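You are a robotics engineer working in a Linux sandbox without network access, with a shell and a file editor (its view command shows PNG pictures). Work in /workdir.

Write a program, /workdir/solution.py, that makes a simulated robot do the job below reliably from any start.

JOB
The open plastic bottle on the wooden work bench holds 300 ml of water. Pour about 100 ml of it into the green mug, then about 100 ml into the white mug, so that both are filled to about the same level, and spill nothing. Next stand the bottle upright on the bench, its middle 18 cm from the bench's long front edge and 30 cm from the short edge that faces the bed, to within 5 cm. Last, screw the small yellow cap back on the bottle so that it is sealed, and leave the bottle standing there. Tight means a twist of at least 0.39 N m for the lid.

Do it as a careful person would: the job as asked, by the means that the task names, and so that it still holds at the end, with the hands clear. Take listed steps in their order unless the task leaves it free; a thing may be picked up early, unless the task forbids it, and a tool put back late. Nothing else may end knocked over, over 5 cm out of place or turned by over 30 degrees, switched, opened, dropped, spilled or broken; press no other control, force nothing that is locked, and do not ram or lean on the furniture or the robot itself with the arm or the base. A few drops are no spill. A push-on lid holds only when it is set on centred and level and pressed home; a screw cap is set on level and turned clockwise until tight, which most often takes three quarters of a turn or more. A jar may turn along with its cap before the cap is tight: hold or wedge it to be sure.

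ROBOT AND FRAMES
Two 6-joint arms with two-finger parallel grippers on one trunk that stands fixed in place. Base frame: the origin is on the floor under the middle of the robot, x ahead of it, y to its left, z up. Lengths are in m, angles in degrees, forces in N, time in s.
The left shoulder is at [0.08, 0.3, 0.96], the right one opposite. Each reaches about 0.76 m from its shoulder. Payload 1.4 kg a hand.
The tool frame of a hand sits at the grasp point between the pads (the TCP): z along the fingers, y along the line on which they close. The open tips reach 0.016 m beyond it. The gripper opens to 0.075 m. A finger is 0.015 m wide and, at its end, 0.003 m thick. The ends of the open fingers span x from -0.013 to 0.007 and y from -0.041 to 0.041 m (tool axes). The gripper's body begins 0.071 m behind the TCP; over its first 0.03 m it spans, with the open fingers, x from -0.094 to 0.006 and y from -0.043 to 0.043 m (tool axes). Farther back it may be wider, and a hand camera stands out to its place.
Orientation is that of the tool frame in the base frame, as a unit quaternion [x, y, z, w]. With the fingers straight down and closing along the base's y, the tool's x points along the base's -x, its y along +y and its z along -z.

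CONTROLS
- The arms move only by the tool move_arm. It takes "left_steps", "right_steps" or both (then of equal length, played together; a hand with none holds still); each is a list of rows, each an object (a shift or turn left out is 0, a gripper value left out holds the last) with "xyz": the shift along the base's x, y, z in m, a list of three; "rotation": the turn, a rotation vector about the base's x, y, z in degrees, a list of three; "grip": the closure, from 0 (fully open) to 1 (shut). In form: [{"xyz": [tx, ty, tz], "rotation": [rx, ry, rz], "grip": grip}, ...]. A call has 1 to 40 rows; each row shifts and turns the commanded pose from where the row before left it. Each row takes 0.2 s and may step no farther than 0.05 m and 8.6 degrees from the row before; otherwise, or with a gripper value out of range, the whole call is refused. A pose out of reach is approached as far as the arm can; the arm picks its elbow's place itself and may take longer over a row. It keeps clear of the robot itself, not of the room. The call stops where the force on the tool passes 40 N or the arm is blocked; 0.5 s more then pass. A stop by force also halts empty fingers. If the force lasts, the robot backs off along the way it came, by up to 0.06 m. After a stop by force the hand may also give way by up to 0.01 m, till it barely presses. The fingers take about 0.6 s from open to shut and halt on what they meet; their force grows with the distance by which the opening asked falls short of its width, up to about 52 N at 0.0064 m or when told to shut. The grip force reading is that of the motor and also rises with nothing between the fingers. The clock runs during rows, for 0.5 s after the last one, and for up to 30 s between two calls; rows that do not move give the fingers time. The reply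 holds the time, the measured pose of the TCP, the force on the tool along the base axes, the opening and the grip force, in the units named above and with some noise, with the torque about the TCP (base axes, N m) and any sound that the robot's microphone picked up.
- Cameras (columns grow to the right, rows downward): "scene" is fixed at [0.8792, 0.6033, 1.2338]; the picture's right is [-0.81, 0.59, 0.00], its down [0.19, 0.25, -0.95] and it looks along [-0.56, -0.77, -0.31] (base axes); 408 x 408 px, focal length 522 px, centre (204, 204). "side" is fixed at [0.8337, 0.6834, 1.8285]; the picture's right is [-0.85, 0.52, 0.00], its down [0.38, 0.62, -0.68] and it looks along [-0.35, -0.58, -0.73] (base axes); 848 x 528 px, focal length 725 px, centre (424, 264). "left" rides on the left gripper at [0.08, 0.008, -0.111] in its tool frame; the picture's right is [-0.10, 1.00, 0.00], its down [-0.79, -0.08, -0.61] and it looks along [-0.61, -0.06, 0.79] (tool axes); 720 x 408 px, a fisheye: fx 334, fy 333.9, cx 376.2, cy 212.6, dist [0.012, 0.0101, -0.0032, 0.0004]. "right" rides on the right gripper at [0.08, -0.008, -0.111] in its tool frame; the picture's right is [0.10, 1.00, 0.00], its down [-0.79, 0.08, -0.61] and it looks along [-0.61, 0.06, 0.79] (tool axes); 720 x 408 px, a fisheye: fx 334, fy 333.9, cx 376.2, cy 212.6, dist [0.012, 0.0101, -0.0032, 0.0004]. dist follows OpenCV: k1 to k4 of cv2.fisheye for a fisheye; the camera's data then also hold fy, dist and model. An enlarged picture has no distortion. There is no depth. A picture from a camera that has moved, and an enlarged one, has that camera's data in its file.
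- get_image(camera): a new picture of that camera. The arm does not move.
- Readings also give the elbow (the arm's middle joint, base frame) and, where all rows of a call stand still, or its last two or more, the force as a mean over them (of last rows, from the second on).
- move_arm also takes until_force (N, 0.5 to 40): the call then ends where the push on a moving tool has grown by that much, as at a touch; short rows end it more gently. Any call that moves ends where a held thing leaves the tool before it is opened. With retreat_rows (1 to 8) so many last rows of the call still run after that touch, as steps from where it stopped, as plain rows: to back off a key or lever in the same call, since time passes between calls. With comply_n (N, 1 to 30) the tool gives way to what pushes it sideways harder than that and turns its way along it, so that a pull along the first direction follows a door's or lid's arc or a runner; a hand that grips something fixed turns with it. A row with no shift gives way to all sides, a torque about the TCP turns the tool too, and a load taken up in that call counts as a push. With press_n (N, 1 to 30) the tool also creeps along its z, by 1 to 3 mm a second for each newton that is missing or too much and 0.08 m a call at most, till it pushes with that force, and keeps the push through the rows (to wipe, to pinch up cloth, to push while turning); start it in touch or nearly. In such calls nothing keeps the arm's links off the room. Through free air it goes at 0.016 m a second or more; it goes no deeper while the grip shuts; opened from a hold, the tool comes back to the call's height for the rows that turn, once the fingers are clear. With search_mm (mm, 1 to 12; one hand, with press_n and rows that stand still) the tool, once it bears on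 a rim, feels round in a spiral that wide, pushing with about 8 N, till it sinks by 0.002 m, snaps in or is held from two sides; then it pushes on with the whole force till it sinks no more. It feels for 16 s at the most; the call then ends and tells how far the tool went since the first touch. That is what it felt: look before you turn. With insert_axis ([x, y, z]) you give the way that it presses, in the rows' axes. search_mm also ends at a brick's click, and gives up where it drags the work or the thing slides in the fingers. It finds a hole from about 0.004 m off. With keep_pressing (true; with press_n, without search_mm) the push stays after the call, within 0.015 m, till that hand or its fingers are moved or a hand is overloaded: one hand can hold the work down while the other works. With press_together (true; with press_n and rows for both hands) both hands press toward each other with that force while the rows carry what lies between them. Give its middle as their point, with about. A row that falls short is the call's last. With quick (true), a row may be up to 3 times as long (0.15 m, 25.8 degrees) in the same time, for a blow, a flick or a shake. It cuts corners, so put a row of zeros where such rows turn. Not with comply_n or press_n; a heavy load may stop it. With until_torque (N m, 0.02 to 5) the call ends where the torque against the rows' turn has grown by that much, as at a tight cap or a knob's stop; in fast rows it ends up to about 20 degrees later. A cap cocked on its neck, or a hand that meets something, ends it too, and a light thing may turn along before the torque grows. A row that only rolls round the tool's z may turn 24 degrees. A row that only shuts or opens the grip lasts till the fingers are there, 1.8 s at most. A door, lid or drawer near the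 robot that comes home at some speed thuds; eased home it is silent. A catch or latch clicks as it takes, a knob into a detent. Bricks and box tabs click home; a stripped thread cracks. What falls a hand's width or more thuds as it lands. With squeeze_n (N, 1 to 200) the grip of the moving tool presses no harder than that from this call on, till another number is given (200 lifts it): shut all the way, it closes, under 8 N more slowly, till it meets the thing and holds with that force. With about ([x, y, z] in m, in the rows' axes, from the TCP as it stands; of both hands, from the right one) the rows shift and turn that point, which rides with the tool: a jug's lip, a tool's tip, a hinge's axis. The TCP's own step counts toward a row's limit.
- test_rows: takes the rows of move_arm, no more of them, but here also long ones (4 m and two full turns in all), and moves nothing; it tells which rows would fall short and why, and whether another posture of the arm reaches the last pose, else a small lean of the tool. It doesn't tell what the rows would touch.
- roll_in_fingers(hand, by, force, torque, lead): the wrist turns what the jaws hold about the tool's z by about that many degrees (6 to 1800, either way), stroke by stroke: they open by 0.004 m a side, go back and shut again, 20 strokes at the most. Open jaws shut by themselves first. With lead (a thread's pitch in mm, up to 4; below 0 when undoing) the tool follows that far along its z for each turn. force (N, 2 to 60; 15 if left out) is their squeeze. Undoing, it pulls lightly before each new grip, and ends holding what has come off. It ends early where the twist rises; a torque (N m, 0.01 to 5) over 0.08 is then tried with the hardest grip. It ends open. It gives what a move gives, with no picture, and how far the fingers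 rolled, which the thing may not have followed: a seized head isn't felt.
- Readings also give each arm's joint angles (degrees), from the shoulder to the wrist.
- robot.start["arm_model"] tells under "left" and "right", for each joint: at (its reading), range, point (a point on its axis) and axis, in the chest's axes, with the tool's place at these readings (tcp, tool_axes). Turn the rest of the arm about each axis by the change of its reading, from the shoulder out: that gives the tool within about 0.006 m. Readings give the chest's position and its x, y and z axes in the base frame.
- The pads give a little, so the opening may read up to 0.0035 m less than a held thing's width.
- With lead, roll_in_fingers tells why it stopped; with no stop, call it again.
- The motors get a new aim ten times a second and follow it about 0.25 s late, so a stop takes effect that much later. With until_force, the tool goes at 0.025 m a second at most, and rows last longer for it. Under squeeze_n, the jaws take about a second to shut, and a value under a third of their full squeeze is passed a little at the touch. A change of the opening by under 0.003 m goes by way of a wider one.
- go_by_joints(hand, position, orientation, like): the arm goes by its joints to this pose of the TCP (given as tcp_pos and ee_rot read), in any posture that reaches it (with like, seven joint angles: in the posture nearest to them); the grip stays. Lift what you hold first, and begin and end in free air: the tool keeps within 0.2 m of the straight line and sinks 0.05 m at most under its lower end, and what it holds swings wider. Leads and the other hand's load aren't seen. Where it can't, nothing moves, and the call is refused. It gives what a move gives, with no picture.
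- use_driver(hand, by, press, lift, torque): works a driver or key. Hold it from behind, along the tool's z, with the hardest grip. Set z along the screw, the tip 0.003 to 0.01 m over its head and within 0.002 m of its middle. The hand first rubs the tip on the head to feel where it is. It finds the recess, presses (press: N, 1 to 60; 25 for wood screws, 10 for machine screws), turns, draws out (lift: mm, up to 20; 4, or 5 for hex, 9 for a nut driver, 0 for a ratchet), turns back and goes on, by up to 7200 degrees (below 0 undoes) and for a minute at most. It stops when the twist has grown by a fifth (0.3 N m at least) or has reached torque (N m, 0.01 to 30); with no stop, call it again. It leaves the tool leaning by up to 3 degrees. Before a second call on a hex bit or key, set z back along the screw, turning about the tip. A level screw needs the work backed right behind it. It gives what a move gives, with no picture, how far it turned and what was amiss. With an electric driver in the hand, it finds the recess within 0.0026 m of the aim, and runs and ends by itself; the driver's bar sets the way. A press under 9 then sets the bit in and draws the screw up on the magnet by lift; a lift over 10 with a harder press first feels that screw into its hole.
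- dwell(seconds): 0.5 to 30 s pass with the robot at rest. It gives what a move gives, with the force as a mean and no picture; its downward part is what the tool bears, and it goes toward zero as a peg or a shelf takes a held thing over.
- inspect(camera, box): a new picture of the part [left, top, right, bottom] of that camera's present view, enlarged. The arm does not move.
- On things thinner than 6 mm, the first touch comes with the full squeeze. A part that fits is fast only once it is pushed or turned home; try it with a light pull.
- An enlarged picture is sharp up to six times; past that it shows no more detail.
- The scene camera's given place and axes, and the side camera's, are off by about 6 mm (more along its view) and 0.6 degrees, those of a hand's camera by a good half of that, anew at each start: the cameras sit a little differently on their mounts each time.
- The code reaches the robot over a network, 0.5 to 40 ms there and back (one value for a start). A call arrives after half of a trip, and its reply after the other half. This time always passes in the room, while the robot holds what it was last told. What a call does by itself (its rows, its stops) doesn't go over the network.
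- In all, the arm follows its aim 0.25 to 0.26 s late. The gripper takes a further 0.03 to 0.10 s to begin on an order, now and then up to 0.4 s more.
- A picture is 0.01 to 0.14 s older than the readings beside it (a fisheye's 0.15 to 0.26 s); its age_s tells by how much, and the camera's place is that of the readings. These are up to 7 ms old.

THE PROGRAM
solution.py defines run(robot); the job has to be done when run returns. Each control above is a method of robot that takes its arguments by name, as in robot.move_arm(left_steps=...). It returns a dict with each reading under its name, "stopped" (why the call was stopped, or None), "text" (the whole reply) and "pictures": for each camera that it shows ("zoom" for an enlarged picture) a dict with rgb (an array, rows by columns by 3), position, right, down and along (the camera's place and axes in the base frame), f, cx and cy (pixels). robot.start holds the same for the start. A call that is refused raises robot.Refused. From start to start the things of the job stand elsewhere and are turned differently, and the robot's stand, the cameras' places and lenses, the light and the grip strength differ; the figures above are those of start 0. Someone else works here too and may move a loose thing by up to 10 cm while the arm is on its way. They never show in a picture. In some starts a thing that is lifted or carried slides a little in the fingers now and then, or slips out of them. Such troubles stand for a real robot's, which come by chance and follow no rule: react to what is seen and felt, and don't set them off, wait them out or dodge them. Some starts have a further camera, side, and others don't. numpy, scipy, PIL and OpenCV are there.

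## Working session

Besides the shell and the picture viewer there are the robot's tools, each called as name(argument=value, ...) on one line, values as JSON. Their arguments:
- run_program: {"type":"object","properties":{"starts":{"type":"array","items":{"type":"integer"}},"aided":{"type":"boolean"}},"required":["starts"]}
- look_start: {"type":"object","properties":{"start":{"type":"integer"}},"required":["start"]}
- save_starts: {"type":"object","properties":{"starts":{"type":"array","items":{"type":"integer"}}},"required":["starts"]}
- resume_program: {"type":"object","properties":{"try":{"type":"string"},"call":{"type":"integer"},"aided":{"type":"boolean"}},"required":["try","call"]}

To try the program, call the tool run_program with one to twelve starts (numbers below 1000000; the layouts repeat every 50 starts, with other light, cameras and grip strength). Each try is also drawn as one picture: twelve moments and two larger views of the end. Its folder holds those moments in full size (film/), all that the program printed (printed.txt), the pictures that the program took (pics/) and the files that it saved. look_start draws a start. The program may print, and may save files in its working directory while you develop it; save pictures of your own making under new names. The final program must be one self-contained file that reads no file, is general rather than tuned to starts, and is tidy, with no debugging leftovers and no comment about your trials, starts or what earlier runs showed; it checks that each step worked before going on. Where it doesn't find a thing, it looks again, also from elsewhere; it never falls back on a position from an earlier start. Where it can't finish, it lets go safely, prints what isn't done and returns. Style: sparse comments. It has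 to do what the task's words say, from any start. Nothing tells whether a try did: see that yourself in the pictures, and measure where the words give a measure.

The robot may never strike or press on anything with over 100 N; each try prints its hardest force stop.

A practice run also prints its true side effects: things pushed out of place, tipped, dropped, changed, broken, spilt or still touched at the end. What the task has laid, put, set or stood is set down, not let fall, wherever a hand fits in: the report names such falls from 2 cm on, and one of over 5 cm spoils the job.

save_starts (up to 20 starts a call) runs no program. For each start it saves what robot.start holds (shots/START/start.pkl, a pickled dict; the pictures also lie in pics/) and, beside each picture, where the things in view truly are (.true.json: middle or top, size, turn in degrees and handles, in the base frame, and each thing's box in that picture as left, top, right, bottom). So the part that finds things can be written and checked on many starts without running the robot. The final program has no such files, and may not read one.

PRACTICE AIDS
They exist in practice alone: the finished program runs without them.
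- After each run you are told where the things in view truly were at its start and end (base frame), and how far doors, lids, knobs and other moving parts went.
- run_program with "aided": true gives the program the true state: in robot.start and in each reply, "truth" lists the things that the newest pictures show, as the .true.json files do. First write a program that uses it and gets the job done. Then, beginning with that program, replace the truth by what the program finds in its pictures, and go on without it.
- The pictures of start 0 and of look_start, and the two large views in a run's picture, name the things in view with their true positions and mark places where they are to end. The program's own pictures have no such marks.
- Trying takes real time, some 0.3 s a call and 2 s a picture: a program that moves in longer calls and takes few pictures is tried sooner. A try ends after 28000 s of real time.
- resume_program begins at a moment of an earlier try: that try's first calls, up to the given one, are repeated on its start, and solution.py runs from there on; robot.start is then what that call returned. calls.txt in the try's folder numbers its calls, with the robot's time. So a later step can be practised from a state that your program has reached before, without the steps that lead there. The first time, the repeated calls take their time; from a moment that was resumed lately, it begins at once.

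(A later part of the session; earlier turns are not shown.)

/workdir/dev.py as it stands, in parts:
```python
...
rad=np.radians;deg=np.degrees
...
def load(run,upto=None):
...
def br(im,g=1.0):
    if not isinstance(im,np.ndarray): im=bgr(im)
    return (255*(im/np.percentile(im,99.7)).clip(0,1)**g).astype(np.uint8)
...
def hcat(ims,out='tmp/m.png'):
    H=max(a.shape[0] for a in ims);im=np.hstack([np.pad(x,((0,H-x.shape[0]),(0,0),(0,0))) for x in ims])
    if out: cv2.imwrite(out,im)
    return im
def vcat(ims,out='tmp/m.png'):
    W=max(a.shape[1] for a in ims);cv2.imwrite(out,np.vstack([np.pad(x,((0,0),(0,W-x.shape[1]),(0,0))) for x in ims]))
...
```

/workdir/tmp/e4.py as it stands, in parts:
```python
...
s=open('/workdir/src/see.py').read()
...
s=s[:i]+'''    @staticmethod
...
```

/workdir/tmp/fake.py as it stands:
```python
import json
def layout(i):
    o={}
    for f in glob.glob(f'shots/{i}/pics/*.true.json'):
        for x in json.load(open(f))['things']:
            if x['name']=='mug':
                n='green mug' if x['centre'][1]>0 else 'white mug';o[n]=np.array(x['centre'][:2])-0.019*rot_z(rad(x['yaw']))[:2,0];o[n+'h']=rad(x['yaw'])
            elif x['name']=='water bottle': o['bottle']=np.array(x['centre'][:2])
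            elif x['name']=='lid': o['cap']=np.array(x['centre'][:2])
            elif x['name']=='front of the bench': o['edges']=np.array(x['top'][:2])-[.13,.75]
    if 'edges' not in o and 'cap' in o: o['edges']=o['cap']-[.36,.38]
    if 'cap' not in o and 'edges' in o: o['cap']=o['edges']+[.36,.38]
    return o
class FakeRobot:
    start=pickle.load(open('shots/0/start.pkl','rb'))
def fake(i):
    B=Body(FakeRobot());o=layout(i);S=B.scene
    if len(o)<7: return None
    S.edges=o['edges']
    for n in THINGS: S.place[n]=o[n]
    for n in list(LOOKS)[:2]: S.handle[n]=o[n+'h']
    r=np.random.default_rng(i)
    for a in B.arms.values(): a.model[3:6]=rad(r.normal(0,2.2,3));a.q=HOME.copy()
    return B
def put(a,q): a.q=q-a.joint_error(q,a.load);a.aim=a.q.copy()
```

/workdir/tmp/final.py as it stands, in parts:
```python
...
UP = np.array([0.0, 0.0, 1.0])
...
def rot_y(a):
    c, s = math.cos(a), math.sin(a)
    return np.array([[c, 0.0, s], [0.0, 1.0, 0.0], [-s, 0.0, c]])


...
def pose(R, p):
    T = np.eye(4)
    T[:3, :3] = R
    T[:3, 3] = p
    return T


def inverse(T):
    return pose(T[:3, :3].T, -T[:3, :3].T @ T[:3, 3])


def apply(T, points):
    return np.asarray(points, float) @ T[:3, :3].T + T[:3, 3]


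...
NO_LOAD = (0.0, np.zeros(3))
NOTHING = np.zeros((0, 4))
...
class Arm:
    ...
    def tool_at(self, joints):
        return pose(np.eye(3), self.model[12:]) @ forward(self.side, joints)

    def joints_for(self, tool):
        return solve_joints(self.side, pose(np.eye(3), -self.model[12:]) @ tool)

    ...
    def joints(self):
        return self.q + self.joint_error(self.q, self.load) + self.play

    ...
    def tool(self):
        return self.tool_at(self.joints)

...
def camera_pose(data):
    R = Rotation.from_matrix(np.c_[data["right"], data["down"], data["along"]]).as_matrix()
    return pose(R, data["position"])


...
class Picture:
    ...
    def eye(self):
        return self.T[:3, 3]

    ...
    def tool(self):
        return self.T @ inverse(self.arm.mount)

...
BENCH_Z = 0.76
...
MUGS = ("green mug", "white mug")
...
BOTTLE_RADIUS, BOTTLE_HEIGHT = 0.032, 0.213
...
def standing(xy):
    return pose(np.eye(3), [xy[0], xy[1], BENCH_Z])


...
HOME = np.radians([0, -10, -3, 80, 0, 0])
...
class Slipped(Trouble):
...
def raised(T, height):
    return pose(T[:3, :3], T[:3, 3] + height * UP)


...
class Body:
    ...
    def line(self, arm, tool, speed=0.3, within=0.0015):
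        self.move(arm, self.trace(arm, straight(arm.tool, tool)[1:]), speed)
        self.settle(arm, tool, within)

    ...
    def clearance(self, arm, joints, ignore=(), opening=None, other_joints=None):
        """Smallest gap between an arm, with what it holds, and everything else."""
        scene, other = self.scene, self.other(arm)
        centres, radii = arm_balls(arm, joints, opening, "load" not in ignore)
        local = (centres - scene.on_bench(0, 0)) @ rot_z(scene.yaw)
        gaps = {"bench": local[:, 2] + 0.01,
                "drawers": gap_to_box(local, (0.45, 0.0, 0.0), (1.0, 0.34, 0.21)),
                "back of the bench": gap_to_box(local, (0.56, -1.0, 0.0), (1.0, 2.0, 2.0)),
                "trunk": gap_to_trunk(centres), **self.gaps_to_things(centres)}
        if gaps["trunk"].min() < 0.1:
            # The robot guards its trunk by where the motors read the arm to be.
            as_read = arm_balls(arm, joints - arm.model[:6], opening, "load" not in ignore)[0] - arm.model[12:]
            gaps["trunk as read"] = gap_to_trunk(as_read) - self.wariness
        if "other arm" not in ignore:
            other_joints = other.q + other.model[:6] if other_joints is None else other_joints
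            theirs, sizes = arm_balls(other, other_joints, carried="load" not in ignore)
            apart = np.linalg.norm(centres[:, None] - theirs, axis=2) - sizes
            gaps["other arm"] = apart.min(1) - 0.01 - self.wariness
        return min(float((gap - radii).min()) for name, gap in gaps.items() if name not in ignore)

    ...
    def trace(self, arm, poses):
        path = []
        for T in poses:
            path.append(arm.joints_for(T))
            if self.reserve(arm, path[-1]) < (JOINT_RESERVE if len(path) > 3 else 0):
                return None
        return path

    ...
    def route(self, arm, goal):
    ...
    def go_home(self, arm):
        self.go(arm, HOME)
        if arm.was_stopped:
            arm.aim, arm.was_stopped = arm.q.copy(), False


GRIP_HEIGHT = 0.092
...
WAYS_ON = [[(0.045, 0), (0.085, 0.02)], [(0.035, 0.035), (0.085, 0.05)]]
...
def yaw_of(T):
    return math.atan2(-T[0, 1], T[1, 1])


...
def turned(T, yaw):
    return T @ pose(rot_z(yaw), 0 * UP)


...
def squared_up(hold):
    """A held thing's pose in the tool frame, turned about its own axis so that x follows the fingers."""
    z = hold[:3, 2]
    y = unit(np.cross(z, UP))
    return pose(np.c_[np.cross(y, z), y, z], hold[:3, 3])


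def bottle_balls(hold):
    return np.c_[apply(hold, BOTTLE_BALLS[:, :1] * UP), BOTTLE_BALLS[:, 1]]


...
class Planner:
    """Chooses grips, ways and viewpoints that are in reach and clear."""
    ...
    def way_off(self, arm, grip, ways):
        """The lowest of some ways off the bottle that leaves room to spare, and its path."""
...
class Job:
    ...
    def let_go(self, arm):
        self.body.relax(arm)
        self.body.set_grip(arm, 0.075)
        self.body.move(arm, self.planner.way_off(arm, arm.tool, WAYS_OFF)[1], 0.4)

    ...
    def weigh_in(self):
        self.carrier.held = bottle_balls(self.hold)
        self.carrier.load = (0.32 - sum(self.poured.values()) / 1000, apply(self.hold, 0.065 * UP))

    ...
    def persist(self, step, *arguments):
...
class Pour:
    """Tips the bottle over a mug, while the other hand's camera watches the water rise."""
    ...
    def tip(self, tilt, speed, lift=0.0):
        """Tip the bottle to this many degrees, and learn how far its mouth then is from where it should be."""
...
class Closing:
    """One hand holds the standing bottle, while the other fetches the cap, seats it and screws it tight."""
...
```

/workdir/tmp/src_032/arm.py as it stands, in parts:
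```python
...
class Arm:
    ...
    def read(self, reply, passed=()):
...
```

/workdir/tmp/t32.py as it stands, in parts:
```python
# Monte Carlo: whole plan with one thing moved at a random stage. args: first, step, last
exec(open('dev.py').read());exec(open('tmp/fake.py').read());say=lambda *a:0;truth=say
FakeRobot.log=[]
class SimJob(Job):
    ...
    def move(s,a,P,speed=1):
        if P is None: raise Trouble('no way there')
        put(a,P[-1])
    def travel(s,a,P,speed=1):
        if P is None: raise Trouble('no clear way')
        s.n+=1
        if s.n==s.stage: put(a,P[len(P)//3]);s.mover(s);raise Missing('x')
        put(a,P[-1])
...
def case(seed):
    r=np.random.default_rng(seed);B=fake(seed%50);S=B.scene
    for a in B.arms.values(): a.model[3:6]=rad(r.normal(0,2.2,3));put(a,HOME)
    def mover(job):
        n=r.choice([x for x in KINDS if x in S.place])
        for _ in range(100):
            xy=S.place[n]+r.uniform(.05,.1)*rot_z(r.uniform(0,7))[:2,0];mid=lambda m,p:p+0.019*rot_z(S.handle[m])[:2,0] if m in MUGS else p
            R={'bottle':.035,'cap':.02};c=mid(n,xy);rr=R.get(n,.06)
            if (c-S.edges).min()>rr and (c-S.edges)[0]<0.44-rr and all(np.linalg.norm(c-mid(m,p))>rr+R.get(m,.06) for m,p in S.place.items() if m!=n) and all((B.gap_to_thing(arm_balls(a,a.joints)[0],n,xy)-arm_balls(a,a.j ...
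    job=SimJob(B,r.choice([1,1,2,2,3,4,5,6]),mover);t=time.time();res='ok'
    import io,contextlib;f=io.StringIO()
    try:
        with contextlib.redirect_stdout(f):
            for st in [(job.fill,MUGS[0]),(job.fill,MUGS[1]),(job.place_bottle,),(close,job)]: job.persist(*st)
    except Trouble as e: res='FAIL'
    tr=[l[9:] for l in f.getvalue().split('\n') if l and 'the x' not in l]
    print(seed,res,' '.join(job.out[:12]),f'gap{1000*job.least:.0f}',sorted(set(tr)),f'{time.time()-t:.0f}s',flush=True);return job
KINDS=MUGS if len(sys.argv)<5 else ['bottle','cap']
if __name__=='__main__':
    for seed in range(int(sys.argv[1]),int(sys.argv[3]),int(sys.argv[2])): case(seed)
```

```bash
cd /workdir && cat > tmp/t35.py <<'EOF'
import json
exec(open('dev.py').read());exec(open('tmp/fake.py').read())
run='runs/033_start14024'
fs=sorted(glob.glob(run+'/pics/*zoom.png'))[2:26]
ims=[]
for f in fs:
    im=cv2.resize(br(cv2.imread(f),0.8),(200,200));d=json.load(open(f[:-4]+'.json'));cv2.putText(im,os.path.basename(f)[:3],(2,12),0,.45,(0,0,255));ims.append(im);print(os.path.basename(f),np.round(d['position'],4))
vcat([hcat(ims[i:i+8],None) for i in range(0,len(ims),8)])
EOF
python3 tmp/t35.py; cat src/arm.py src/kin.py
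```

```text
067_zoom.png [0.429 0.044 0.812]
070_zoom.png [0.43  0.043 0.833]
073_zoom.png [0.486 0.064 0.837]
076_zoom.png [0.493 0.07  0.837]
080_zoom.png [0.38  0.32  1.002]
083_zoom.png [0.496 0.063 0.916]
084_zoom.png [0.38  0.32  1.002]
086_zoom.png [0.482 0.079 0.936]
087_zoom.png [0.38  0.32  1.002]
089_zoom.png [0.479 0.081 0.945]
090_zoom.png [0.38  0.32  1.002]
094_zoom.png [0.38  0.32  1.002]
096_zoom.png [0.38  0.32  1.002]
098_zoom.png [0.38  0.32  1.002]
099_zoom.png [0.473 0.085 0.957]
101_zoom.png [0.38  0.32  1.002]
103_zoom.png [0.38  0.32  1.002]
106_zoom.png [0.38  0.32  1.002]
108_zoom.png [0.38  0.32  1.002]
109_zoom.png [0.467 0.09  0.963]
110_zoom.png [0.467 0.09  0.963]
111_zoom.png [0.467 0.09  0.963]
112_zoom.png [0.467 0.09  0.963]
113_zoom.png [0.467 0.09  0.963]


JOINT_PLAY = np.radians([0.14, 0.03, 0.03, 0.03, 0.05, 0.04])
JOINT_SAG = np.radians([0.0, 0.04, 0.055, 0.28, 0.6, 0.4])
JOINT_FRICTION = np.radians([0.12, 0.55, 0.45, 0.25, 0.1, 0.18])
JOINT_STIFFNESS = np.array([80.0, 80.0, 80.0, 9.5, 9.5, 9.5])
NO_LOAD = (0.0, np.zeros(3))
NOTHING = np.zeros((0, 4))
# Spread of an arm model's parameters: joint offsets, camera turn, camera shift, base shift.
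MODEL_PRIOR = np.r_[np.radians([0.4, 0.4, 0.4, 2.5, 2.5, 2.5, 0.22, 0.22, 0.22]), 0.003, 0.003, 0.006, [0.02] * 3]


class Arm:
    """One arm: what its motors read, and a fitted model of where its hand truly is."""

    def __init__(self, side, start):
        self.side = side
        self.model = np.zeros(len(MODEL_PRIOR))
        self.load = NO_LOAD
        self.held = NOTHING
        self.wood = None
        self.play, self.wind_up = np.zeros(6), np.zeros(6)
        self.q = joints_from_reading(side, start[side + "_joint angles"])
        self.read(start)
        self.aim, self.was_stopped = self.q.copy(), False
        self.start_torque = self.gravity_torque(self.q, self.load)
        tool, points, axes = chain(side, self.q)
        self.lens = start["pictures"][side]
        self.given_mount = inverse(tool) @ camera_pose(self.lens)
        fingertip_error = np.c_[np.cross(axes, tool[:3, 3] - points).T, np.zeros((3, 6)), np.eye(3)]
        self.prior = np.r_[np.diag(1 / MODEL_PRIOR), fingertip_error / 0.003]

    def read(self, reply, passed=()):
        side = self.side
        q = joints_from_reading(side, reply[side + "_joint angles"])
        T, points, axes = chain(side, q)
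        J = np.cross(axes, T[:3, 3] - points).T
        q = q + J.T @ np.linalg.solve(J @ J.T + 0.05 * np.eye(3), reply[side + "_tcp_pos"] - T[:3, 3])
        for step in [np.where(np.abs(p - q) > 0.02, p, np.nan) for p in passed] + [q]:
            step = np.where(np.isnan(step), self.q, step)
            self.play = np.clip(self.play - (step - self.q), -JOINT_PLAY, JOINT_PLAY)
            self.q = step
        self.opening = reply[side + "_grip_width"]
        self.squeeze = reply[side + "_grasp_force"]  #DEV
        self.force = np.array(reply[side + "_ft_force"], float)
        self.torque = np.array(reply[side + "_wrist_torque"], float)

    def gravity_torque(self, q, load):
        T, P, axes = chain(self.side, q)
        masses = np.array([1.2, 1.0, 0.45, 0.4, 0.7, load[0]])
        centres = np.array([(P[1] + P[2]) / 2, (P[2] + P[3]) / 2, (P[3] + P[4]) / 2, P[4],
                            P[4] + 0.07 * axes[5], apply(T, load[1])])
        levers = np.array([masses[max(j - 1, 0):] @ (centres[max(j - 1, 0):] - P[j]) for j in range(6)])
        return 9.81 * (levers[:, 0] * axes[:, 1] - levers[:, 1] * axes[:, 0])

    def joint_error(self, q, load):
        return self.model[:6] + JOINT_SAG * (self.gravity_torque(q, load) - self.start_torque)

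    def motor_angles(self, joints):
        """What to ask of the motors so that the loaded arm comes to rest at these joint angles."""
        q = joints - self.model[:6]
        burden = self.gravity_torque(joints, self.load) - self.gravity_torque(joints, NO_LOAD)
        return joints - self.joint_error(q, self.load) - burden / JOINT_STIFFNESS

    def tool_at(self, joints):
        return pose(np.eye(3), self.model[12:]) @ forward(self.side, joints)

    def joints_for(self, tool):
        return solve_joints(self.side, pose(np.eye(3), -self.model[12:]) @ tool)

    @property
    def joints(self):
        return self.q + self.joint_error(self.q, self.load) + self.play

    @property
    def tool(self):
        return self.tool_at(self.joints)

    @property
    def mount_error(self):
        return pose(rot_vec(self.model[6:9]), self.model[9:12])

    @property
    def mount(self):
        return self.given_mount @ self.mount_error

    def bearing(self, point):
        return math.atan2(point[1] - 0.3 * SIGN[self.side], point[0] - 0.06)

    def camera(self, picture):
        """True pose of the camera for a picture, and its derivative by the model's parameters."""
        joints = picture.q + self.joint_error(picture.q, picture.load) + picture.play
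        tool, points, axes = chain(self.side, joints)
        T = tool @ inverse(forward(self.side, picture.q)) @ picture.given @ self.mount_error
        J = np.zeros((6, len(MODEL_PRIOR)))
        J[:, :6] = np.c_[axes, np.cross(axes, T[:3, 3] - points)].T
        J[:3, 6:9] = J[3:, 9:12] = T[:3, :3]
        J[3:, 12:] = np.eye(3)
        T[:3, 3] += self.model[12:]
        return T, J
"""Pour 100 ml into each of two mugs, stand the bottle at its place and screw its cap on."""
import math
import re
from contextlib import contextmanager, suppress
from functools import cached_property

import cv2
import numpy as np
from scipy import ndimage
from scipy.spatial.transform import Rotation

UP = np.array([0.0, 0.0, 1.0])
SIDES = ("left", "right")
SIGN = {"left": 1.0, "right": -1.0}
OTHER = {"left": "right", "right": "left"}

SHOULDER_Z = 0.96
UPPER_ARM = 0.264
FOREARM = (0.245, 0.06)
WRIST_LINK = 0.074
WRIST_TO_TCP = np.array([0.044, 0.0, 0.1663])
TOOL_AT_ZERO = np.array([[0.0, 0.0, 1.0], [0.0, 1.0, 0.0], [-1.0, 0.0, 0.0]])
JOINT_LOW = np.radians([-140.0, -88.0, -72.0, -88.0, -88.0, -118.0])
JOINT_HIGH = np.radians([140.0, 118.0, 85.0, 88.0, 88.0, 118.0])


def unit(v):
    v = np.asarray(v, float)
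    return v / np.linalg.norm(v, axis=-1, keepdims=True)


def rot_x(a):
    c, s = math.cos(a), math.sin(a)
    return np.array([[1.0, 0.0, 0.0], [0.0, c, -s], [0.0, s, c]])


def rot_y(a):
    c, s = math.cos(a), math.sin(a)
    return np.array([[c, 0.0, s], [0.0, 1.0, 0.0], [-s, 0.0, c]])


def rot_z(a):
    c, s = math.cos(a), math.sin(a)
    return np.array([[c, -s, 0.0], [s, c, 0.0], [0.0, 0.0, 1.0]])


def rot_vec(v):
    return cv2.Rodrigues(np.asarray(v, float))[0]


def rot_log(R):
    return Rotation.from_matrix(R).as_rotvec()


def pose(R, p):
    T = np.eye(4)
    T[:3, :3] = R
    T[:3, 3] = p
    return T


def inverse(T):
    return pose(T[:3, :3].T, -T[:3, :3].T @ T[:3, 3])


def apply(T, points):
    return np.asarray(points, float) @ T[:3, :3].T + T[:3, 3]


def heading(yaw, dip):
    """Tool axes with level jaws, the fingers pointing toward yaw and dipping below the horizon."""
    return rot_z(yaw) @ rot_y(dip) @ TOOL_AT_ZERO


def joints_from_reading(side, reading):
    q = np.radians(np.array(reading, float)[[0, 1, 3, 4, 5, 6]] - [0, 0, 90, 0, 90, 0])
    s = -SIGN[side]
    return q * [s, 1, 1, 1, -s, s]


def chain(side, q):
    """Tool pose, and the points and axes of the six joints."""
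    base = np.array([0.06, 0.3 * SIGN[side], SHOULDER_Z])
    R1 = rot_z(q[0])
    shoulder = base + 0.02 * R1[:, 0]
    R2 = R1 @ rot_y(q[1])
    elbow = shoulder + UPPER_ARM * R2[:, 2]
    R3 = R2 @ rot_y(q[2])
    knuckle = elbow + FOREARM[0] * R3[:, 0] + FOREARM[1] * R3[:, 2]
    R4 = R3 @ rot_y(q[3])
    wrist = knuckle + WRIST_LINK * R4[:, 0]
    R = R4 @ rot_z(q[4]) @ rot_x(q[5]) @ TOOL_AT_ZERO
    points = np.array([base, shoulder, elbow, knuckle, wrist, wrist])
    axes = np.array([UP, R1[:, 1], R1[:, 1], R1[:, 1], R4[:, 2], R[:, 2]])
    return pose(R, wrist + R @ WRIST_TO_TCP), points, axes


def forward(side, q):
    return chain(side, q)[0]


def solve_joints(side, T):
    R = T[:3, :3]
    w = T[:3, 3] - R @ WRIST_TO_TCP - [0.06, 0.3 * SIGN[side], SHOULDER_Z]
    yaw = math.atan2(w[1], w[0])
    M = rot_z(-yaw) @ R @ TOOL_AT_ZERO.T
    pitch = math.atan2(-M[2, 0], M[0, 0])
    swing = math.asin(max(-1.0, min(1.0, M[1, 0])))
    roll = math.atan2(-M[1, 2], M[1, 1])
    r = math.hypot(w[0], w[1]) - 0.02 - WRIST_LINK * math.cos(pitch)
    h = w[2] + WRIST_LINK * math.sin(pitch)
    fore = math.hypot(*FOREARM)
    c = (r * r + h * h - UPPER_ARM ** 2 - fore ** 2) / (2 * UPPER_ARM * fore)
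    if abs(c) >= 1:
        return None
    bend = math.acos(c)
    lift = math.atan2(r, h) - math.atan2(fore * math.sin(bend), UPPER_ARM + fore * c)
    elbow = bend - math.atan2(*FOREARM)
    return np.array([yaw, lift, elbow, pitch - lift - elbow, swing, roll])


def joint_margin(q):
    if q is None:
        return -math.pi
    return float(min((q - JOINT_LOW).min(), (JOINT_HIGH - q).min()))


def pose_difference(A, B):
    return np.r_[rot_log(A[:3, :3] @ B[:3, :3].T), A[:3, 3] - B[:3, 3]]


def shifted(T, change):
    return pose(rot_vec(change[:3]) @ T[:3, :3], T[:3, 3] + change[3:])
```

View /workdir/tmp/m.png

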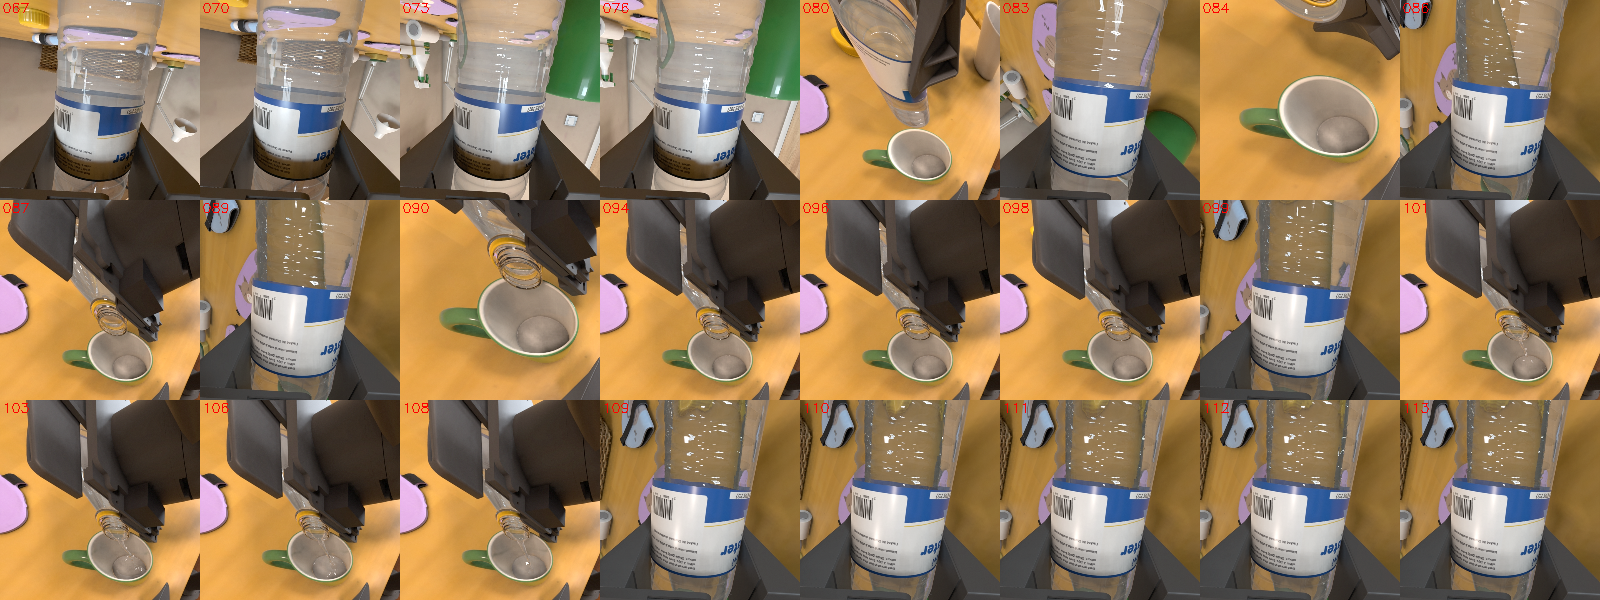

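```bash
cd /workdir && cat src/see.py | sed -n 1,86p; grep -h -B3 'TROUBLE.*slipped' runs/02[3-7]*/say.txt | grep -v '^--' | cut -c1-150 | head -70
```

```text
def best_fit(name, T, shifts, picture, spread, enough):
    """Fit an outline from ever farther starts until enough of it fits; None where little does from any."""
    fits = []
    for shift in sorted(shifts, key=np.linalg.norm):
        seen, share, shown = fit_pose(name, moved(T, shift), picture, spread, 0.006)
        fits.append((share - 0.1 * min(100 * np.linalg.norm(shift), 1), (seen, share, shown)))
        if share > max(enough * shown, 0.47):
            break
    seen, share, shown = best_first(fits)[0]
    picture.fit = (share, shown, len(fits))  #DEV
    return seen if share > 0.2 + 0.1 * shown else None


def sight(name, T, picture, trust):
    """A thing's pose near T in a close picture, or None; its distance, told by its size, counts only by the trust."""
    across = grid((-0.012, 0.013), (-0.012, 0.013), 0.006)
    shifts = [picture.T[:3, :2] @ shift for shift in across if math.hypot(*shift) < 0.014]
    seen = best_fit(name, T, shifts, picture, NEARBY, 0.6)
    say("  sight", name, T[:3, 3], seen is None or seen[:3, 3], *picture.fit) if name not in MUGS or picture.fit[2] > 1 else 0  #DEV
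    if seen is None:
        return None
    ray = unit(apply(T, LOOKS[name][0][-1][1] * UP) - picture.eye)
    return moved(seen, (trust - 1) * ((seen[:3, 3] - T[:3, 3]) @ ray) * ray)


def held_bottle(hold, picture):
    """The bottle's pose in the tool frame as the hand's own camera shows its label, or None."""
    bottle = picture.tool @ squared_up(hold)
    seen = best_fit("label", bottle, np.outer(np.arange(-15, 5) * 0.004, bottle[:3, 2]), picture, IN_JAWS, 0.72)
    return None if seen is None else squared_up(inverse(picture.tool) @ seen)


def in_sight(eye, points, balls):
    rays = (points - eye)[..., None, :]
    along = ((rays * (balls[:, :3] - eye)).sum(-1) / (rays ** 2).sum(-1)).clip(0, 1)
    return (np.linalg.norm(eye + along[..., None] * rays - balls[:, :3], axis=-1) > balls[:, 3]).all(-1)


def inner_wall(mug, eye, heights, count):
    """Points on a mug's far inner wall, and which of them the eye sees over the near rim."""
    local = apply(inverse(mug), eye)
    turn = math.atan2(-local[1], -local[0]) + np.linspace(-1.1, 1.1, count)
    wall = circle_points(0.0335 + 0.02 * heights, heights, turn)
    at_rim = wall + (local - wall) * (MUG_HEIGHT - wall[..., 2:]) / (local[2] - wall[..., 2:])
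    return apply(mug, wall), np.linalg.norm(at_rim[..., :2], axis=-1) < 0.034


class Gauge:
    """Follows the water up a mug's wall, by the line below which the wall has grown bluer than it was."""

    HEIGHTS = np.arange(0.011, 0.06, 0.0004)
    VOLUMES = (HEIGHTS - MUG_FLOOR) * ML_PER_METRE

    def __init__(self, picture, mug, balls, volume):
        self.redness, self.seen = self.unwrap(picture, mug, balls)
        # For each volume, how well the pictures so far bear out a line that has risen steadily to it.
        self.support = np.where(np.abs(self.VOLUMES - volume) < 25, 0, -np.inf)

    def unwrap(self, picture, mug, balls):
        wall, seen = inner_wall(mug, picture.eye, self.HEIGHTS[:, None], 120)
        uv = picture.project(wall)
        redness = np.log(sample(picture.smooth, uv) + 4) @ [1, 0, -1]
        return redness, seen & picture.shows(uv) & in_sight(picture.eye, wall, balls)

    @staticmethod
    def profile(redness, seen):
        steps = np.ma.array(1100 * ndimage.gaussian_filter(redness, (2.2, 4), order=(1, 0)), mask=~seen)
        return ndimage.gaussian_filter1d(np.ma.median(steps, axis=1).filled(0) * ramp(seen.sum(1), 8, 30), 2)

    def read(self, picture, mug, balls, likely):
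        """Millilitres, or None where no line shows that is both new and sharp."""
        redness, seen = self.unwrap(picture, mug, balls)
        seen = ndimage.minimum_filter(seen & self.seen, (9, 5))
        present, new = self.profile(redness, seen), self.profile(redness - self.redness, seen)
        steps = np.minimum(new, present - ndimage.median_filter(present, 41)).clip(0)
        plausible = 1 - ramp(np.abs(self.VOLUMES - likely), 35, 70)
        self.support = ndimage.maximum_filter1d(self.support, 15, origin=4)
        self.support += (np.log1p(steps * plausible) - 0.45 * ramp(seen.sum(1), 8, 30)) * ramp(self.VOLUMES, 20, 40)
        line = self.support.argmax()
        self.steps = (self.support[line], steps[line])  #DEV
        if self.support[line] < 1.6 or steps[line] < 1:
            return None
        peak = (steps - steps[line] / 3).clip(0) * (np.abs(self.VOLUMES - self.VOLUMES[line]) < 15)
        return self.VOLUMES @ peak / peak.sum()
  hold 218 0.8952 0.0024 0.5146 0.0587 [0.4506 0.0688 0.8801] 0.5348 <[0.45, 0.071, 0.88] 1 -152>
  review 219 1 (0.77, 1) (0.0, 0) - (0.87, 2)
  hold 221 0.4248 0.009 2.9594 0.0576 [ 0.4194 -0.0154  0.8766] 3.6278 <[0.416, -0.015, 0.881] 3 -163>
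TROUBLE 221 228.5 the bottle has slipped in the fingers
  sight label [ 0.4454 -0.1196  0.76  ] [ 0.4455 -0.1205  0.7609] 0.8906 1.0 1
grip right 0.0592 32.9 <[0.446, -0.12, 0.867] 0 167>
  hold 53 0.8333 0.0174 1.5077 0.0592 [ 0.4441 -0.12    0.8681] 1.4126 <[0.445, -0.12, 0.867] 1 168>
TROUBLE 53 76.6 the bottle has slipped in the fingers
  level 140 191.2 84.3 83.9715 None 0.002 [ 0.0005  0.0015 -0.    ] <[0.486, -0.046, 0.875] 79 -179>
  level 142 192.0 84.8 84.3917 None 0.0021 [ 0.0009  0.0015 -0.0001] <[0.486, -0.046, 0.875] 80 -178>
  hold 143 0.5175 0.0064 7.4735 0.0581 [ 0.493  -0.0506  0.8744] 84.677 <[0.486, -0.046, 0.875] 80 -178>
TROUBLE 145 203.1 the bottle has slipped in the fingers
  level 246 312.9 87.4596 86.941 101.9339 0.0845 [-0.      0.0007 -0.0012] <[0.493, -0.049, 0.878] 88 178>
  level 249 315.4 78.4596 79.5567 98.9608 0.1079 [ 0.0027 -0.0031  0.0103] <[0.491, -0.045, 0.857] 81 145>
  hold 254 0.4812 0.0027 2.6938 0.0578 [ 0.4364 -0.0455  0.8849] 4.4853 <[0.436, -0.048, 0.887] 0 142>
TROUBLE 254 336.4 the bottle has slipped in the fingers
  review 212 1 (0.59, 1) (0.0, 0) - (0.81, 2)
  level 214 246.9 0.0 5.4246 None 0.0037 0 <[0.348, -0.076, 0.878] 3 0>
  hold 216 0.6717 0.0066 9.2906 0.0585 [ 0.3527 -0.0797  0.8692] 51.7892 <[0.353, -0.081, 0.867] 54 11>
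TROUBLE 217 260.2 the bottle has slipped in the fingers
  hold 162 0.6406 0.75 1 False 0.0104 3.1577 0.0573 [0.5813 0.0804 0.8762] 1.3976 <[0.579, 0.083, 0.877] 1 -76>
  hold 165 0.6406 0.75 1 False 0.0106 2.9263 0.0573 [0.5226 0.0718 0.8761] 1.7945 <[0.521, 0.075, 0.877] 2 -59>
  hold 168 0.6094 0.7344 1 True 0.0136 1.614 0.057 [0.4768 0.0655 0.8759] 2.7731 <[0.475, 0.069, 0.876] 2 -48>
TROUBLE 168 174.7 the bottle has slipped in the fingers
grip right 0.0587 33.7 <[0.474, 0.069, 0.867] 0 -48>
  hold 207 0.6875 0.7656 1 False 0.0006 1.0277 0.0587 [0.4724 0.0704 0.867 ] 1.0277 <[0.474, 0.069, 0.867] 0 -48>
  hold 209 0.7031 0.8125 6 True 0.0123 0.1013 0.0583 [0.4713 0.071  0.8684] 0.537 <[0.473, 0.069, 0.867] 0 -51>
TROUBLE 209 219.7 the bottle has slipped in the fingers
  level 231 197.4 95.129 94.7192 104.9721 0.0744 [-0.0006 -0.0007  0.0005] <[0.454, -0.199, 0.886] 93 -115>
  level 234 200.3 86.129 87.0231 100.677 0.0787 [-0.0021  0.0028  0.0061] <[0.454, -0.2, 0.869] 83 -101>
  hold 239 0.5781 0.7656 1 True 0.0016 8.0458 0.0583 [ 0.4741 -0.1388  0.8919] 4.1105 <[0.476, -0.14, 0.892] 5 -48>
TROUBLE 239 220.8 the bottle has slipped in the fingers
  hold 175 0.6406 0.75 1 False 0.0014 0.8203 0.0584 [0.4313 0.0149 0.8822] 1.3379 <[0.434, 0.017, 0.881] 1 -59>
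fill white mug left [250.  45.]
  hold 177 0.3125 0.4062 7 True 0.0195 1.5802 0.0592 [ 0.4524 -0.0432  0.9195] 0.536 <[0.452, -0.038, 0.867] 3 -66>
TROUBLE 177 200.6 the bottle has slipped in the fingers
  review 184 1 (0.0, 0) (0.76, 2) - (0.0, 0)
fill white mug left [250.  60.]
  hold 186 0.7344 0.8438 14 True 0.0177 11.5679 0.0588 [ 0.4663 -0.1002  0.8803] 1.5697 <[0.465, -0.091, 0.869] 12 -62>
TROUBLE 186 218.6 the bottle has slipped in the fingers
  hold 217 0.6875 0.7812 1 False 0.0062 2.6333 0.0584 [ 0.3462 -0.0647  0.8749] 2.1688 <[0.346, -0.067, 0.876] 3 -149>
  sight white mug [ 0.4061 -0.1646  0.76  ] [ 0.4086 -0.1695  0.7641] 0.5938 1.0 21
  hold 222 0.7812 0.7812 2 True 0.0083 7.2869 0.0584 [ 0.3518 -0.0695  0.8703] 50.9546 <[0.352, -0.072, 0.87] 51 -152>
TROUBLE 223 244.2 the bottle has slipped in the fingers
grip left 0.0582 33.6 <[0.346, -0.066, 0.867] 1 -149>
  hold 263 0.625 0.75 1 True 0.0018 1.3111 0.0582 [ 0.3453 -0.0662  0.8648] 1.4459 <[0.346, -0.066, 0.867] 1 -149>
  hold 265 0.7188 0.8594 8 True 0.0175 2.9694 0.0588 [ 0.3459 -0.0687  0.8666] 1.6365 <[0.347, -0.068, 0.867] 2 -150>
TROUBLE 265 294.7 the bottle has slipped in the fingers
  level 93 114.2 82.5 82.1656 None 0.0 82.7 0.0 0.0 [-0.0003 -0.0006  0.0002] <[0.425, 0.37, 0.874] 81 -28>
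  level 95 115.1 83.0 82.7264 None 1.2776 82.7 0.0 0.0 [-0.0004 -0.0012  0.0003] <[0.425, 0.371, 0.874] 82 -27>
  hold 96 0.6562 0.75 1 False 0.0121 2.086 0.0575 [0.425  0.3719 0.8743] 83.3519 <[0.425, 0.371, 0.874] 82 -27>
TROUBLE 98 125.0 the bottle has slipped in the fingers
  level 121 142.9 87.591 87.373 69.0978 70.0888 82.6809 15.5124 16.8153 [-0.0008  0.0001  0.0002] <[0.472, 0.063, 0.878] 87 -170>
  level 123 143.7 87.7228 87.3653 74.7833 75.0372 82.6974 18.0117 18.0933 [-0.0008  0.0001  0.0001] <[0.472, 0.063, 0.878] 87 -170>
  hold 124 0.625 0.7656 1 True 0.0046 7.0833 0.0586 [0.4733 0.0616 0.8807] 85.0958 <[0.472, 0.063, 0.878] 87 -170>
TROUBLE 126 156.2 the bottle has slipped in the fingers
grip right 0.0594 35.5 <[0.53, 0.117, 0.867] 0 12>
  hold 62 0.6719 0.7812 1 True 0.0021 1.6948 0.0594 [0.5309 0.1177 0.8665] 2.0102 <[0.53, 0.117, 0.867] 0 12>
  hold 64 0.7031 0.8281 10 True 0.0232 0.3909 0.0588 [0.5295 0.1163 0.8697] 0.4516 <[0.528, 0.115, 0.867] 1 13>
TROUBLE 64 75.0 the bottle has slipped in the fingers
  hold 109 0.6875 0.7812 1 False 0.0003 0.2196 0.0596 [0.5285 0.1142 0.8859] 1.9302 <[0.527, 0.113, 0.883] 1 13>
fill green mug right [110. -45.]
  hold 111 0.7656 0.8125 6 True 0.0156 0.4624 0.0594 [0.505  0.1108 0.8701] 0.3961 <[0.503, 0.11, 0.867] 0 33>
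TROUBLE 111 121.8 the bottle has slipped in the fingers
grip right 0.0594 30.5 <[0.503, 0.11, 0.867] 0 33>
  hold 150 0.7031 0.7656 1 False 0.0025 0.7148 0.0594 [0.504  0.1113 0.8689] 0.7148 <[0.503, 0.11, 0.867] 0 33>
  hold 153 0.75 0.8125 8 True 0.0176 0.7148 0.0592 [0.5027 0.1095 0.8699] 0.753 <[0.502, 0.108, 0.867] 0 33>
TROUBLE 153 164.9 the bottle has slipped in the fingers
grip right 0.0582 32.8 <[0.502, -0.081, 0.867] 0 -81>
  hold 52 0.6875 0.7344 1 False 0.0008 1.4083 0.0582 [ 0.5028 -0.0789  0.866 ] 1.4083 <[0.502, -0.081, 0.867] 0 -81>
```

```bash
cd /workdir && sed -n 1,60p src/pic.py; cat src/devlog.py build.sh ck.sh
```

```text
def camera_pose(data):
    R = Rotation.from_matrix(np.c_[data["right"], data["down"], data["along"]]).as_matrix()
    return pose(R, data["position"])


def box_corners(xs, ys, zs):
    return np.array([[x, y, z] for x in xs for y in ys for z in zs], float)


def hand_solids(opening):
    """Convex pieces of a gripper, as corner points in its tool frame."""
    half = opening / 2
    fingers = [np.r_[box_corners((-0.004, 0.007), (s * half, s * (half + 0.003)), (0.016,)),
                     box_corners((-0.08, 0.008), (s * (half + 0.002), s * (half + 0.025)), (-0.052, -0.068))]
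               for s in (1, -1)]
    return fingers + [box_corners((-0.094, 0.006), (-0.045, 0.045), (-0.062, -0.09))]


def sample(image, uv):
    shape = uv.shape[:-1]
    flat = np.ascontiguousarray(uv, np.float32).reshape(-1, 2)
    count = len(flat)
    flat = np.pad(flat, ((0, 1024 - count % 1024), (0, 0))).reshape(-1, 1024, 2)
    out = cv2.remap(image, flat, None, cv2.INTER_LINEAR, borderMode=cv2.BORDER_CONSTANT)
    return out.reshape((-1,) + image.shape[2:])[:count].reshape(shape + image.shape[2:])


def ramp(x, low, high):
    return np.clip((x - low) / (high - low), 0, 1)


def colour_classes(tint):
    """How far a tint counts as wood, green, pale and yellow."""
    red, blue, light = np.moveaxis(tint, -1, 0)
    green = ramp(-red - 0.45 * blue, 0.15, 0.3) * ramp(-red, 0.17, 0.3)
    pale = ramp(blue, 0.25, 0.45) * ramp(-red, -0.02, 0.08) * (1 - green)
    yellow = ramp(-blue, 0.2, 0.45) * ramp(red, -0.3, -0.2) * ramp(light, -0.8, -0.5)
    wood = ramp(-blue, -0.5, -0.3) * ramp(-np.abs(red), -0.25, -0.15) * ramp(light, -0.9, -0.6)
    return np.stack([wood, green, pale, yellow], -1)


class Picture:
    """A hand camera's picture, with the pose that the camera truly had."""

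    def __init__(self, data, arm, other, depth=math.inf):
        self.rgb = np.asarray(data["rgb"], np.float32)
        self.dist = data.get("dist")
        scale = 0.5 if self.dist is None else 1.0
        self.rgb = cv2.resize(self.rgb, None, fx=scale, fy=scale, interpolation=cv2.INTER_AREA)
        self.smooth = cv2.GaussianBlur(self.rgb, (0, 0), 0.8)
        self.focal = np.array([data["f"], data.get("fy", data["f"])]) * scale
        self.centre = np.array([data["cx"], data["cy"]]) * scale - 0.5
        self.given = camera_pose(data)
        self.arm, self.other, self.depth = arm, other, depth
        self.q, self.play, self.load, self.opening = arm.q.copy(), arm.play.copy(), arm.load, arm.opening
        self.other_q, self.other_opening, self.other_held = other.q.copy(), other.opening, other.held
        self.T = arm.camera(self)[0]


import pickle
class Logged:
    def __init__(self, robot):
        self._r = robot; self.log = []; self.start = robot.start; self.Refused = robot.Refused
        self.log.append(('start', {}, self._strip(robot.start)))
    def _strip(self, o):
        d = {k: v for k, v in o.items() if k != 'pictures'}
        d['pictures'] = {c: {a: b for a, b in p.items() if a != 'rgb'} for c, p in o.get('pictures', {}).items()}
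        return d
    def __getattr__(self, name):
        f = getattr(self._r, name)
        def g(**kw):
            try:
                o = f(**kw)
            except self._r.Refused as e:
                self.log.append((name, kw, {'refused': str(e)})); raise
            self.log.append((name, kw, self._strip(o)))
            return o
        return g
    def note(self, **kw):
        self.log[-1][2].setdefault('notes', {}).update(kw)
    def save(self):
        pickle.dump(self.log, open('log.pkl', 'wb'))
    def checkpoint(self, name, obj):
        import io, zlib
        _module()
        class P(pickle.Pickler):
            def persistent_id(_, o):
                if o is self: return 'robot'
                if isinstance(o, np.ndarray) and o.size > 200000 and o.dtype == np.uint8: return o.shape
        f = io.BytesIO(); P(f).dump(obj)
        open(f'ck_{name}_{len(self.log) - 1}.pkl', 'wb').write(zlib.compress(f.getvalue()))
def _module():
    import sys, types
    m = types.ModuleType('<run_path>'); m.__dict__.update(globals()); sys.modules['<run_path>'] = m
def restore(data, robot):
    import io, zlib
    _module()
    class U(pickle.Unpickler):
        def persistent_load(_, k): return robot if k == 'robot' else np.zeros(k, np.uint8)
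    return U(io.BytesIO(zlib.decompress(data))).load()
def say(*a):
    with np.printoptions(precision=4, suppress=True, linewidth=200), open('say.txt', 'a') as f:
        print(*[round(float(x), 4) if isinstance(x, (float, np.floating)) else x for x in a], file=f)
def truth(body, name):
    for x in body.reply.get('truth', []):
        if x['name'] == name: return f"<{x['centre']} {x['tilt']} {x['yaw']:.0f}>"
    return ''

def note_state(body, **kw):
    body.robot.note(state={a: (x.load, x.held, x.play.copy()) for a, x in body.arms.items()}, place=dict(body.scene.place), **kw)

SKIP = ()
#!/bin/bash
cd /workdir; cat src/kin.py src/arm.py src/pic.py src/find.py src/plan.py src/ways.py $(ls src/see.py src/task.py 2>/dev/null) src/devlog.py "$@" > solution.py; python3 -m py_compile solution.py
#!/bin/bash
# ck.sh file -> tmp/ck.py with CK bytes
python3 -c "
import sys,base64
open('/workdir/tmp/ck.py','w').write('\nimport base64\nCK=base64.b64decode(%r)\n'%base64.b64encode(open(sys.argv[1],'rb').read()))" $1; ls -la $1
```

```bash
cd /workdir && pkill -f t32.py; cat > tmp/t36.py <<'EOF'
# Monte Carlo: the bottle slips during a pour (kinematic); args first step last
exec(open('dev.py').read());exec(open('tmp/fake.py').read());say=lambda *a:0;truth=say
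import io,contextlib,copy,traceback
FakeRobot.log=[];FakeRobot.checkpoint=staticmethod(say)
class SimBody(Body):
    least=1;floor=1;top=0;steps=0
    def follow(s,paths,speed=1):
        for a,P in paths.items():
            if s.job.slipped and a is s.job.carrier:
                P2=[a.joints,*P];P2=[q for x,y in zip(P2,P2[1:]) for q in np.linspace(x,y,3)[1:]]
                s.least=min(s.least,*[s.clearance(a,q,['bench','other arm','trunk','trunk as read']) for q in P2])
                for q in P2:
                    b=a.tool_at(q)@s.job.true;t=math.acos(min(1,b[2,2]))
                    if speed>0.15: s.floor=min(s.floor,b[2,3]-0.028*math.sin(t)-BENCH_Z)
                    if np.linalg.norm(apply(b,BOTTLE_HEIGHT*UP)[:2]-s.scene.place[s.job.mug])>0.036: s.top=max(s.top,deg(t))
            put(a,P[-1])
    def settle(s,*a,**k): pass
    def wait(s,t): pass
    def set_grip(s,a,o,**k): a.opening=o
class SimJob(Job):
    def __init__(s,B):
        s.body=B;B.job=s;s.scene=B.scene;s.planner=Planner(B);s.arms=list(B.arms.values());s.poured=dict.fromkeys(MUGS,0.0);s.carrier=s.hold=None;s.closing=Closing(s);s.slipped=False;s.true=None;s.due=True
    def watch(s):
        if s.carrier: s.check_hold()
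    def look_again(s,*n):
        for a in s.free_arms: s.body.go_home(a)
    def check_hold(s):
        if s.slipped:
            s.hold=s.true;s.weigh_in()
            if np.linalg.norm(apply(s.hold-s.first_hold,GRIP_HEIGHT*UP))>0.012 or s.hold[:3,2]@s.first_hold[:3,2]<math.cos(0.12): raise Slipped('slipped')
    def slip(s):
        d,z,t=s.size;c=apply(s.hold,GRIP_HEIGHT*UP);s.true=squared_up(pose(rot_y(t),c-rot_y(t)@c+[0,0,z])@s.hold@pose(np.eye(3),d*UP));s.slipped=True;s.due=False
        a=s.carrier;h=a.held;a.held=bottle_balls(s.true);s.gap0=s.body.clearance(a,a.joints,['bench','other arm','trunk','trunk as read']);a.held=h;s.elbow=deg(a.joints[2])
    def grip_bottle(s,a,grip):
        B=s.body;a.opening=0.075;way,path=s.planner.way_off(a,grip,WAYS_ON);s.travel(a,B.route(a,path[-1]));put(a,path[0]);a.opening=0.059;s.slipped=False
    def put_down(s,upright=True):
        a=s.carrier;h=squared_up(s.hold);T=turned(standing(apply(a.tool@h,GRIP_HEIGHT*UP)),yaw_of(a.tool))@inverse(h)
        if upright: s.body.line(a,raised(T,0.006),0.2);s.body.move(a,s.body.trace(a,[raised(T,-0.006)]),0.1);put(a,a.joints_for(T))
        s.scene.place['bottle']=(a.tool@h)[:2,3];s.carrier,a.load,a.held=None,NO_LOAD,NOTHING;s.let_go(a);s.look_again()
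def trickle(s,portion):
    for t in np.arange(s.brink-1.2,s.brink+7,1.0):
        s.tip(t,0.3)
        if s.job.due and s.name==s.job.mug and t>s.brink+s.job.when: s.job.slip();s.job.check_hold()
    s.job.poured[s.name]=100;STOP(s)
STOP=lambda s:(s.tip_back(s.tilt-9,0.8) if hasattr(s,'tip_back') else s.tip(s.tilt-9,0.8,0.007))
Pour.trickle=trickle;Pour.look=lambda s:();Pour.reckon=lambda s,t:True;Gauge=say
def case(seed):
    r=np.random.default_rng(seed);B=fake(seed%50);B.__class__=SimBody
    for a in B.arms.values(): a.model[3:6]=rad(r.normal(0,2.2,3));put(a,HOME)
    job=SimJob(B);job.mug=MUGS[r.integers(2)];job.when=r.uniform(-1,6);job.size=r.uniform([-.028,-.004,-.2],[.02,.008,.2])*r.choice([.5,1,1]);res='ok';f=io.StringIO();t=time.time();job.gap0=job.elbow=0
    try:
        with contextlib.redirect_stdout(f):
            for st in [(job.fill,MUGS[0]),(job.fill,MUGS[1]),(job.place_bottle,)]: job.persist(*st)
    except Trouble as e: res='FAIL'
    tr=[l[9:] for l in f.getvalue().split('\n') if l.startswith('Trouble') and 'slipped' not in l]
    print(seed,res,job.mug[0],(job.size*[1000,1000,57]).round(),f'elbow {job.elbow:.0f} gap0 {1000*job.gap0:.0f} gap {1000*B.least:.0f} floor {1000*B.floor:.0f} top {B.top:.0f}',sorted(set(tr)),f'{time.time()-t:.0f}s',flush=True);return job
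if __name__=='__main__':
    for seed in range(int(sys.argv[1]),int(sys.argv[3]),int(sys.argv[2])): case(seed)
EOF
(timeout 500 python3 tmp/t36.py 0 2 400 > tmp/mc0.txt 2>&1 & timeout 500 python3 tmp/t36.py 1 2 400 > tmp/mc1.txt 2>&1; wait); wc -l tmp/mc?.txt; head -12 tmp/mc0.txt; echo; grep -hv '\[\]' tmp/mc[01].txt | head -40
```

```text
  60 tmp/mc0.txt
  55 tmp/mc1.txt
 115 total
0 ok w [-2.  7.  7.] elbow -36 gap0 -2 gap 8 floor 6 top 42 [] 10s
2 ok w [-7.  2.  1.] elbow 34 gap0 9 gap 11 floor 6 top 41 [] 8s
4 FAIL w [14.  3.  9.] elbow 42 gap0 -4 gap 1000 floor 1000 top 0 ['the right arm has no way there.', 'there is no free place for the bottle.'] 10s
6 ok w [-26.   6. -11.] elbow 12 gap0 14 gap 2 floor 6 top 42 [] 6s
8 ok w [-23.   2.  -6.] elbow 37 gap0 14 gap 6 floor 6 top 41 [] 6s
10 ok g [-8.  7.  7.] elbow -57 gap0 -3 gap 8 floor 6 top 42 [] 6s
12 ok w [ 15.   6. -11.] elbow -45 gap0 14 gap 15 floor 6 top 59 ['the left arm has no way there.'] 8s
14 ok g [-6.  3.  6.] elbow 10 gap0 3 gap 7 floor 6 top 95 [] 6s
16 ok g [-26.   6.  -7.] elbow -51 gap0 14 gap 14 floor 6 top 83 ['the right arm has no way there.'] 10s
18 ok w [-5. -3. -4.] elbow -28 gap0 15 gap 4 floor 6 top 41 [] 8s
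20 ok g [3. 1. 2.] elbow 3 gap0 8 gap 11 floor 6 top 95 [] 8s
22 ok g [-26.   3.   2.] elbow -17 gap0 11 gap 13 floor 6 top 42 [] 10s

4 FAIL w [14.  3.  9.] elbow 42 gap0 -4 gap 1000 floor 1000 top 0 ['the right arm has no way there.', 'there is no free place for the bottle.'] 10s
12 ok w [ 15.   6. -11.] elbow -45 gap0 14 gap 15 floor 6 top 59 ['the left arm has no way there.'] 8s
16 ok g [-26.   6.  -7.] elbow -51 gap0 14 gap 14 floor 6 top 83 ['the right arm has no way there.'] 10s
48 ok w [ 9. -1. -9.] elbow -10 gap0 11 gap 11 floor 6 top 65 ['the left arm has no way there.'] 7s
62 FAIL g [12. -1.  7.] elbow 52 gap0 2 gap 10 floor 27 top 42 ['there is no free place for the bottle.'] 10s
78 FAIL g [-0.  4.  8.] elbow 20 gap0 -0 gap 10 floor 27 top 42 ['the left arm has no way there.'] 1s
90 ok g [-8. -4. -8.] elbow -45 gap0 14 gap 14 floor 6 top 73 ['the right arm has no way there.'] 7s
100 FAIL g [ 5. -2. 11.] elbow -30 gap0 -2 gap 8 floor 27 top 42 ['there is no free place for the bottle.'] 12s
112 ok w [-13.   5. -10.] elbow -46 gap0 14 gap 14 floor 6 top 77 ['the left arm has no way there.'] 9s
118 ok w [ -7.   7. -10.] elbow -31 gap0 15 gap 15 floor 6 top 75 ['the left arm has no way there.'] 12s
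19 FAIL w [-13.   7.  10.] elbow 28 gap0 -3 gap 1000 floor 1000 top 0 ['the right arm has no way there.'] 30s
33 ok w [-18.   2.  -6.] elbow -41 gap0 15 gap 15 floor 6 top 83 ['the left arm has no way there.'] 12s
35 FAIL g [11.  7.  7.] elbow 21 gap0 -3 gap 8 floor 27 top 42 ['there is no free place for the bottle.'] 11s
87 FAIL w [ 7. -0. 10.] elbow 68 gap0 -2 gap 7 floor 27 top 41 ['there is no free place for the bottle.'] 11s
93 FAIL g [ 9. -4. 11.] elbow -2 gap0 0 gap 10 floor 27 top 41 ['there is no free place for the bottle.'] 12s
101 FAIL w [19. -1.  7.] elbow -26 gap0 0 gap 9 floor 27 top 41 ['there is no free place for the bottle.'] 14s
107 ok g [-20.   6.  -6.] elbow -35 gap0 14 gap 14 floor 6 top 83 ['the right arm has no way there.'] 11s
```

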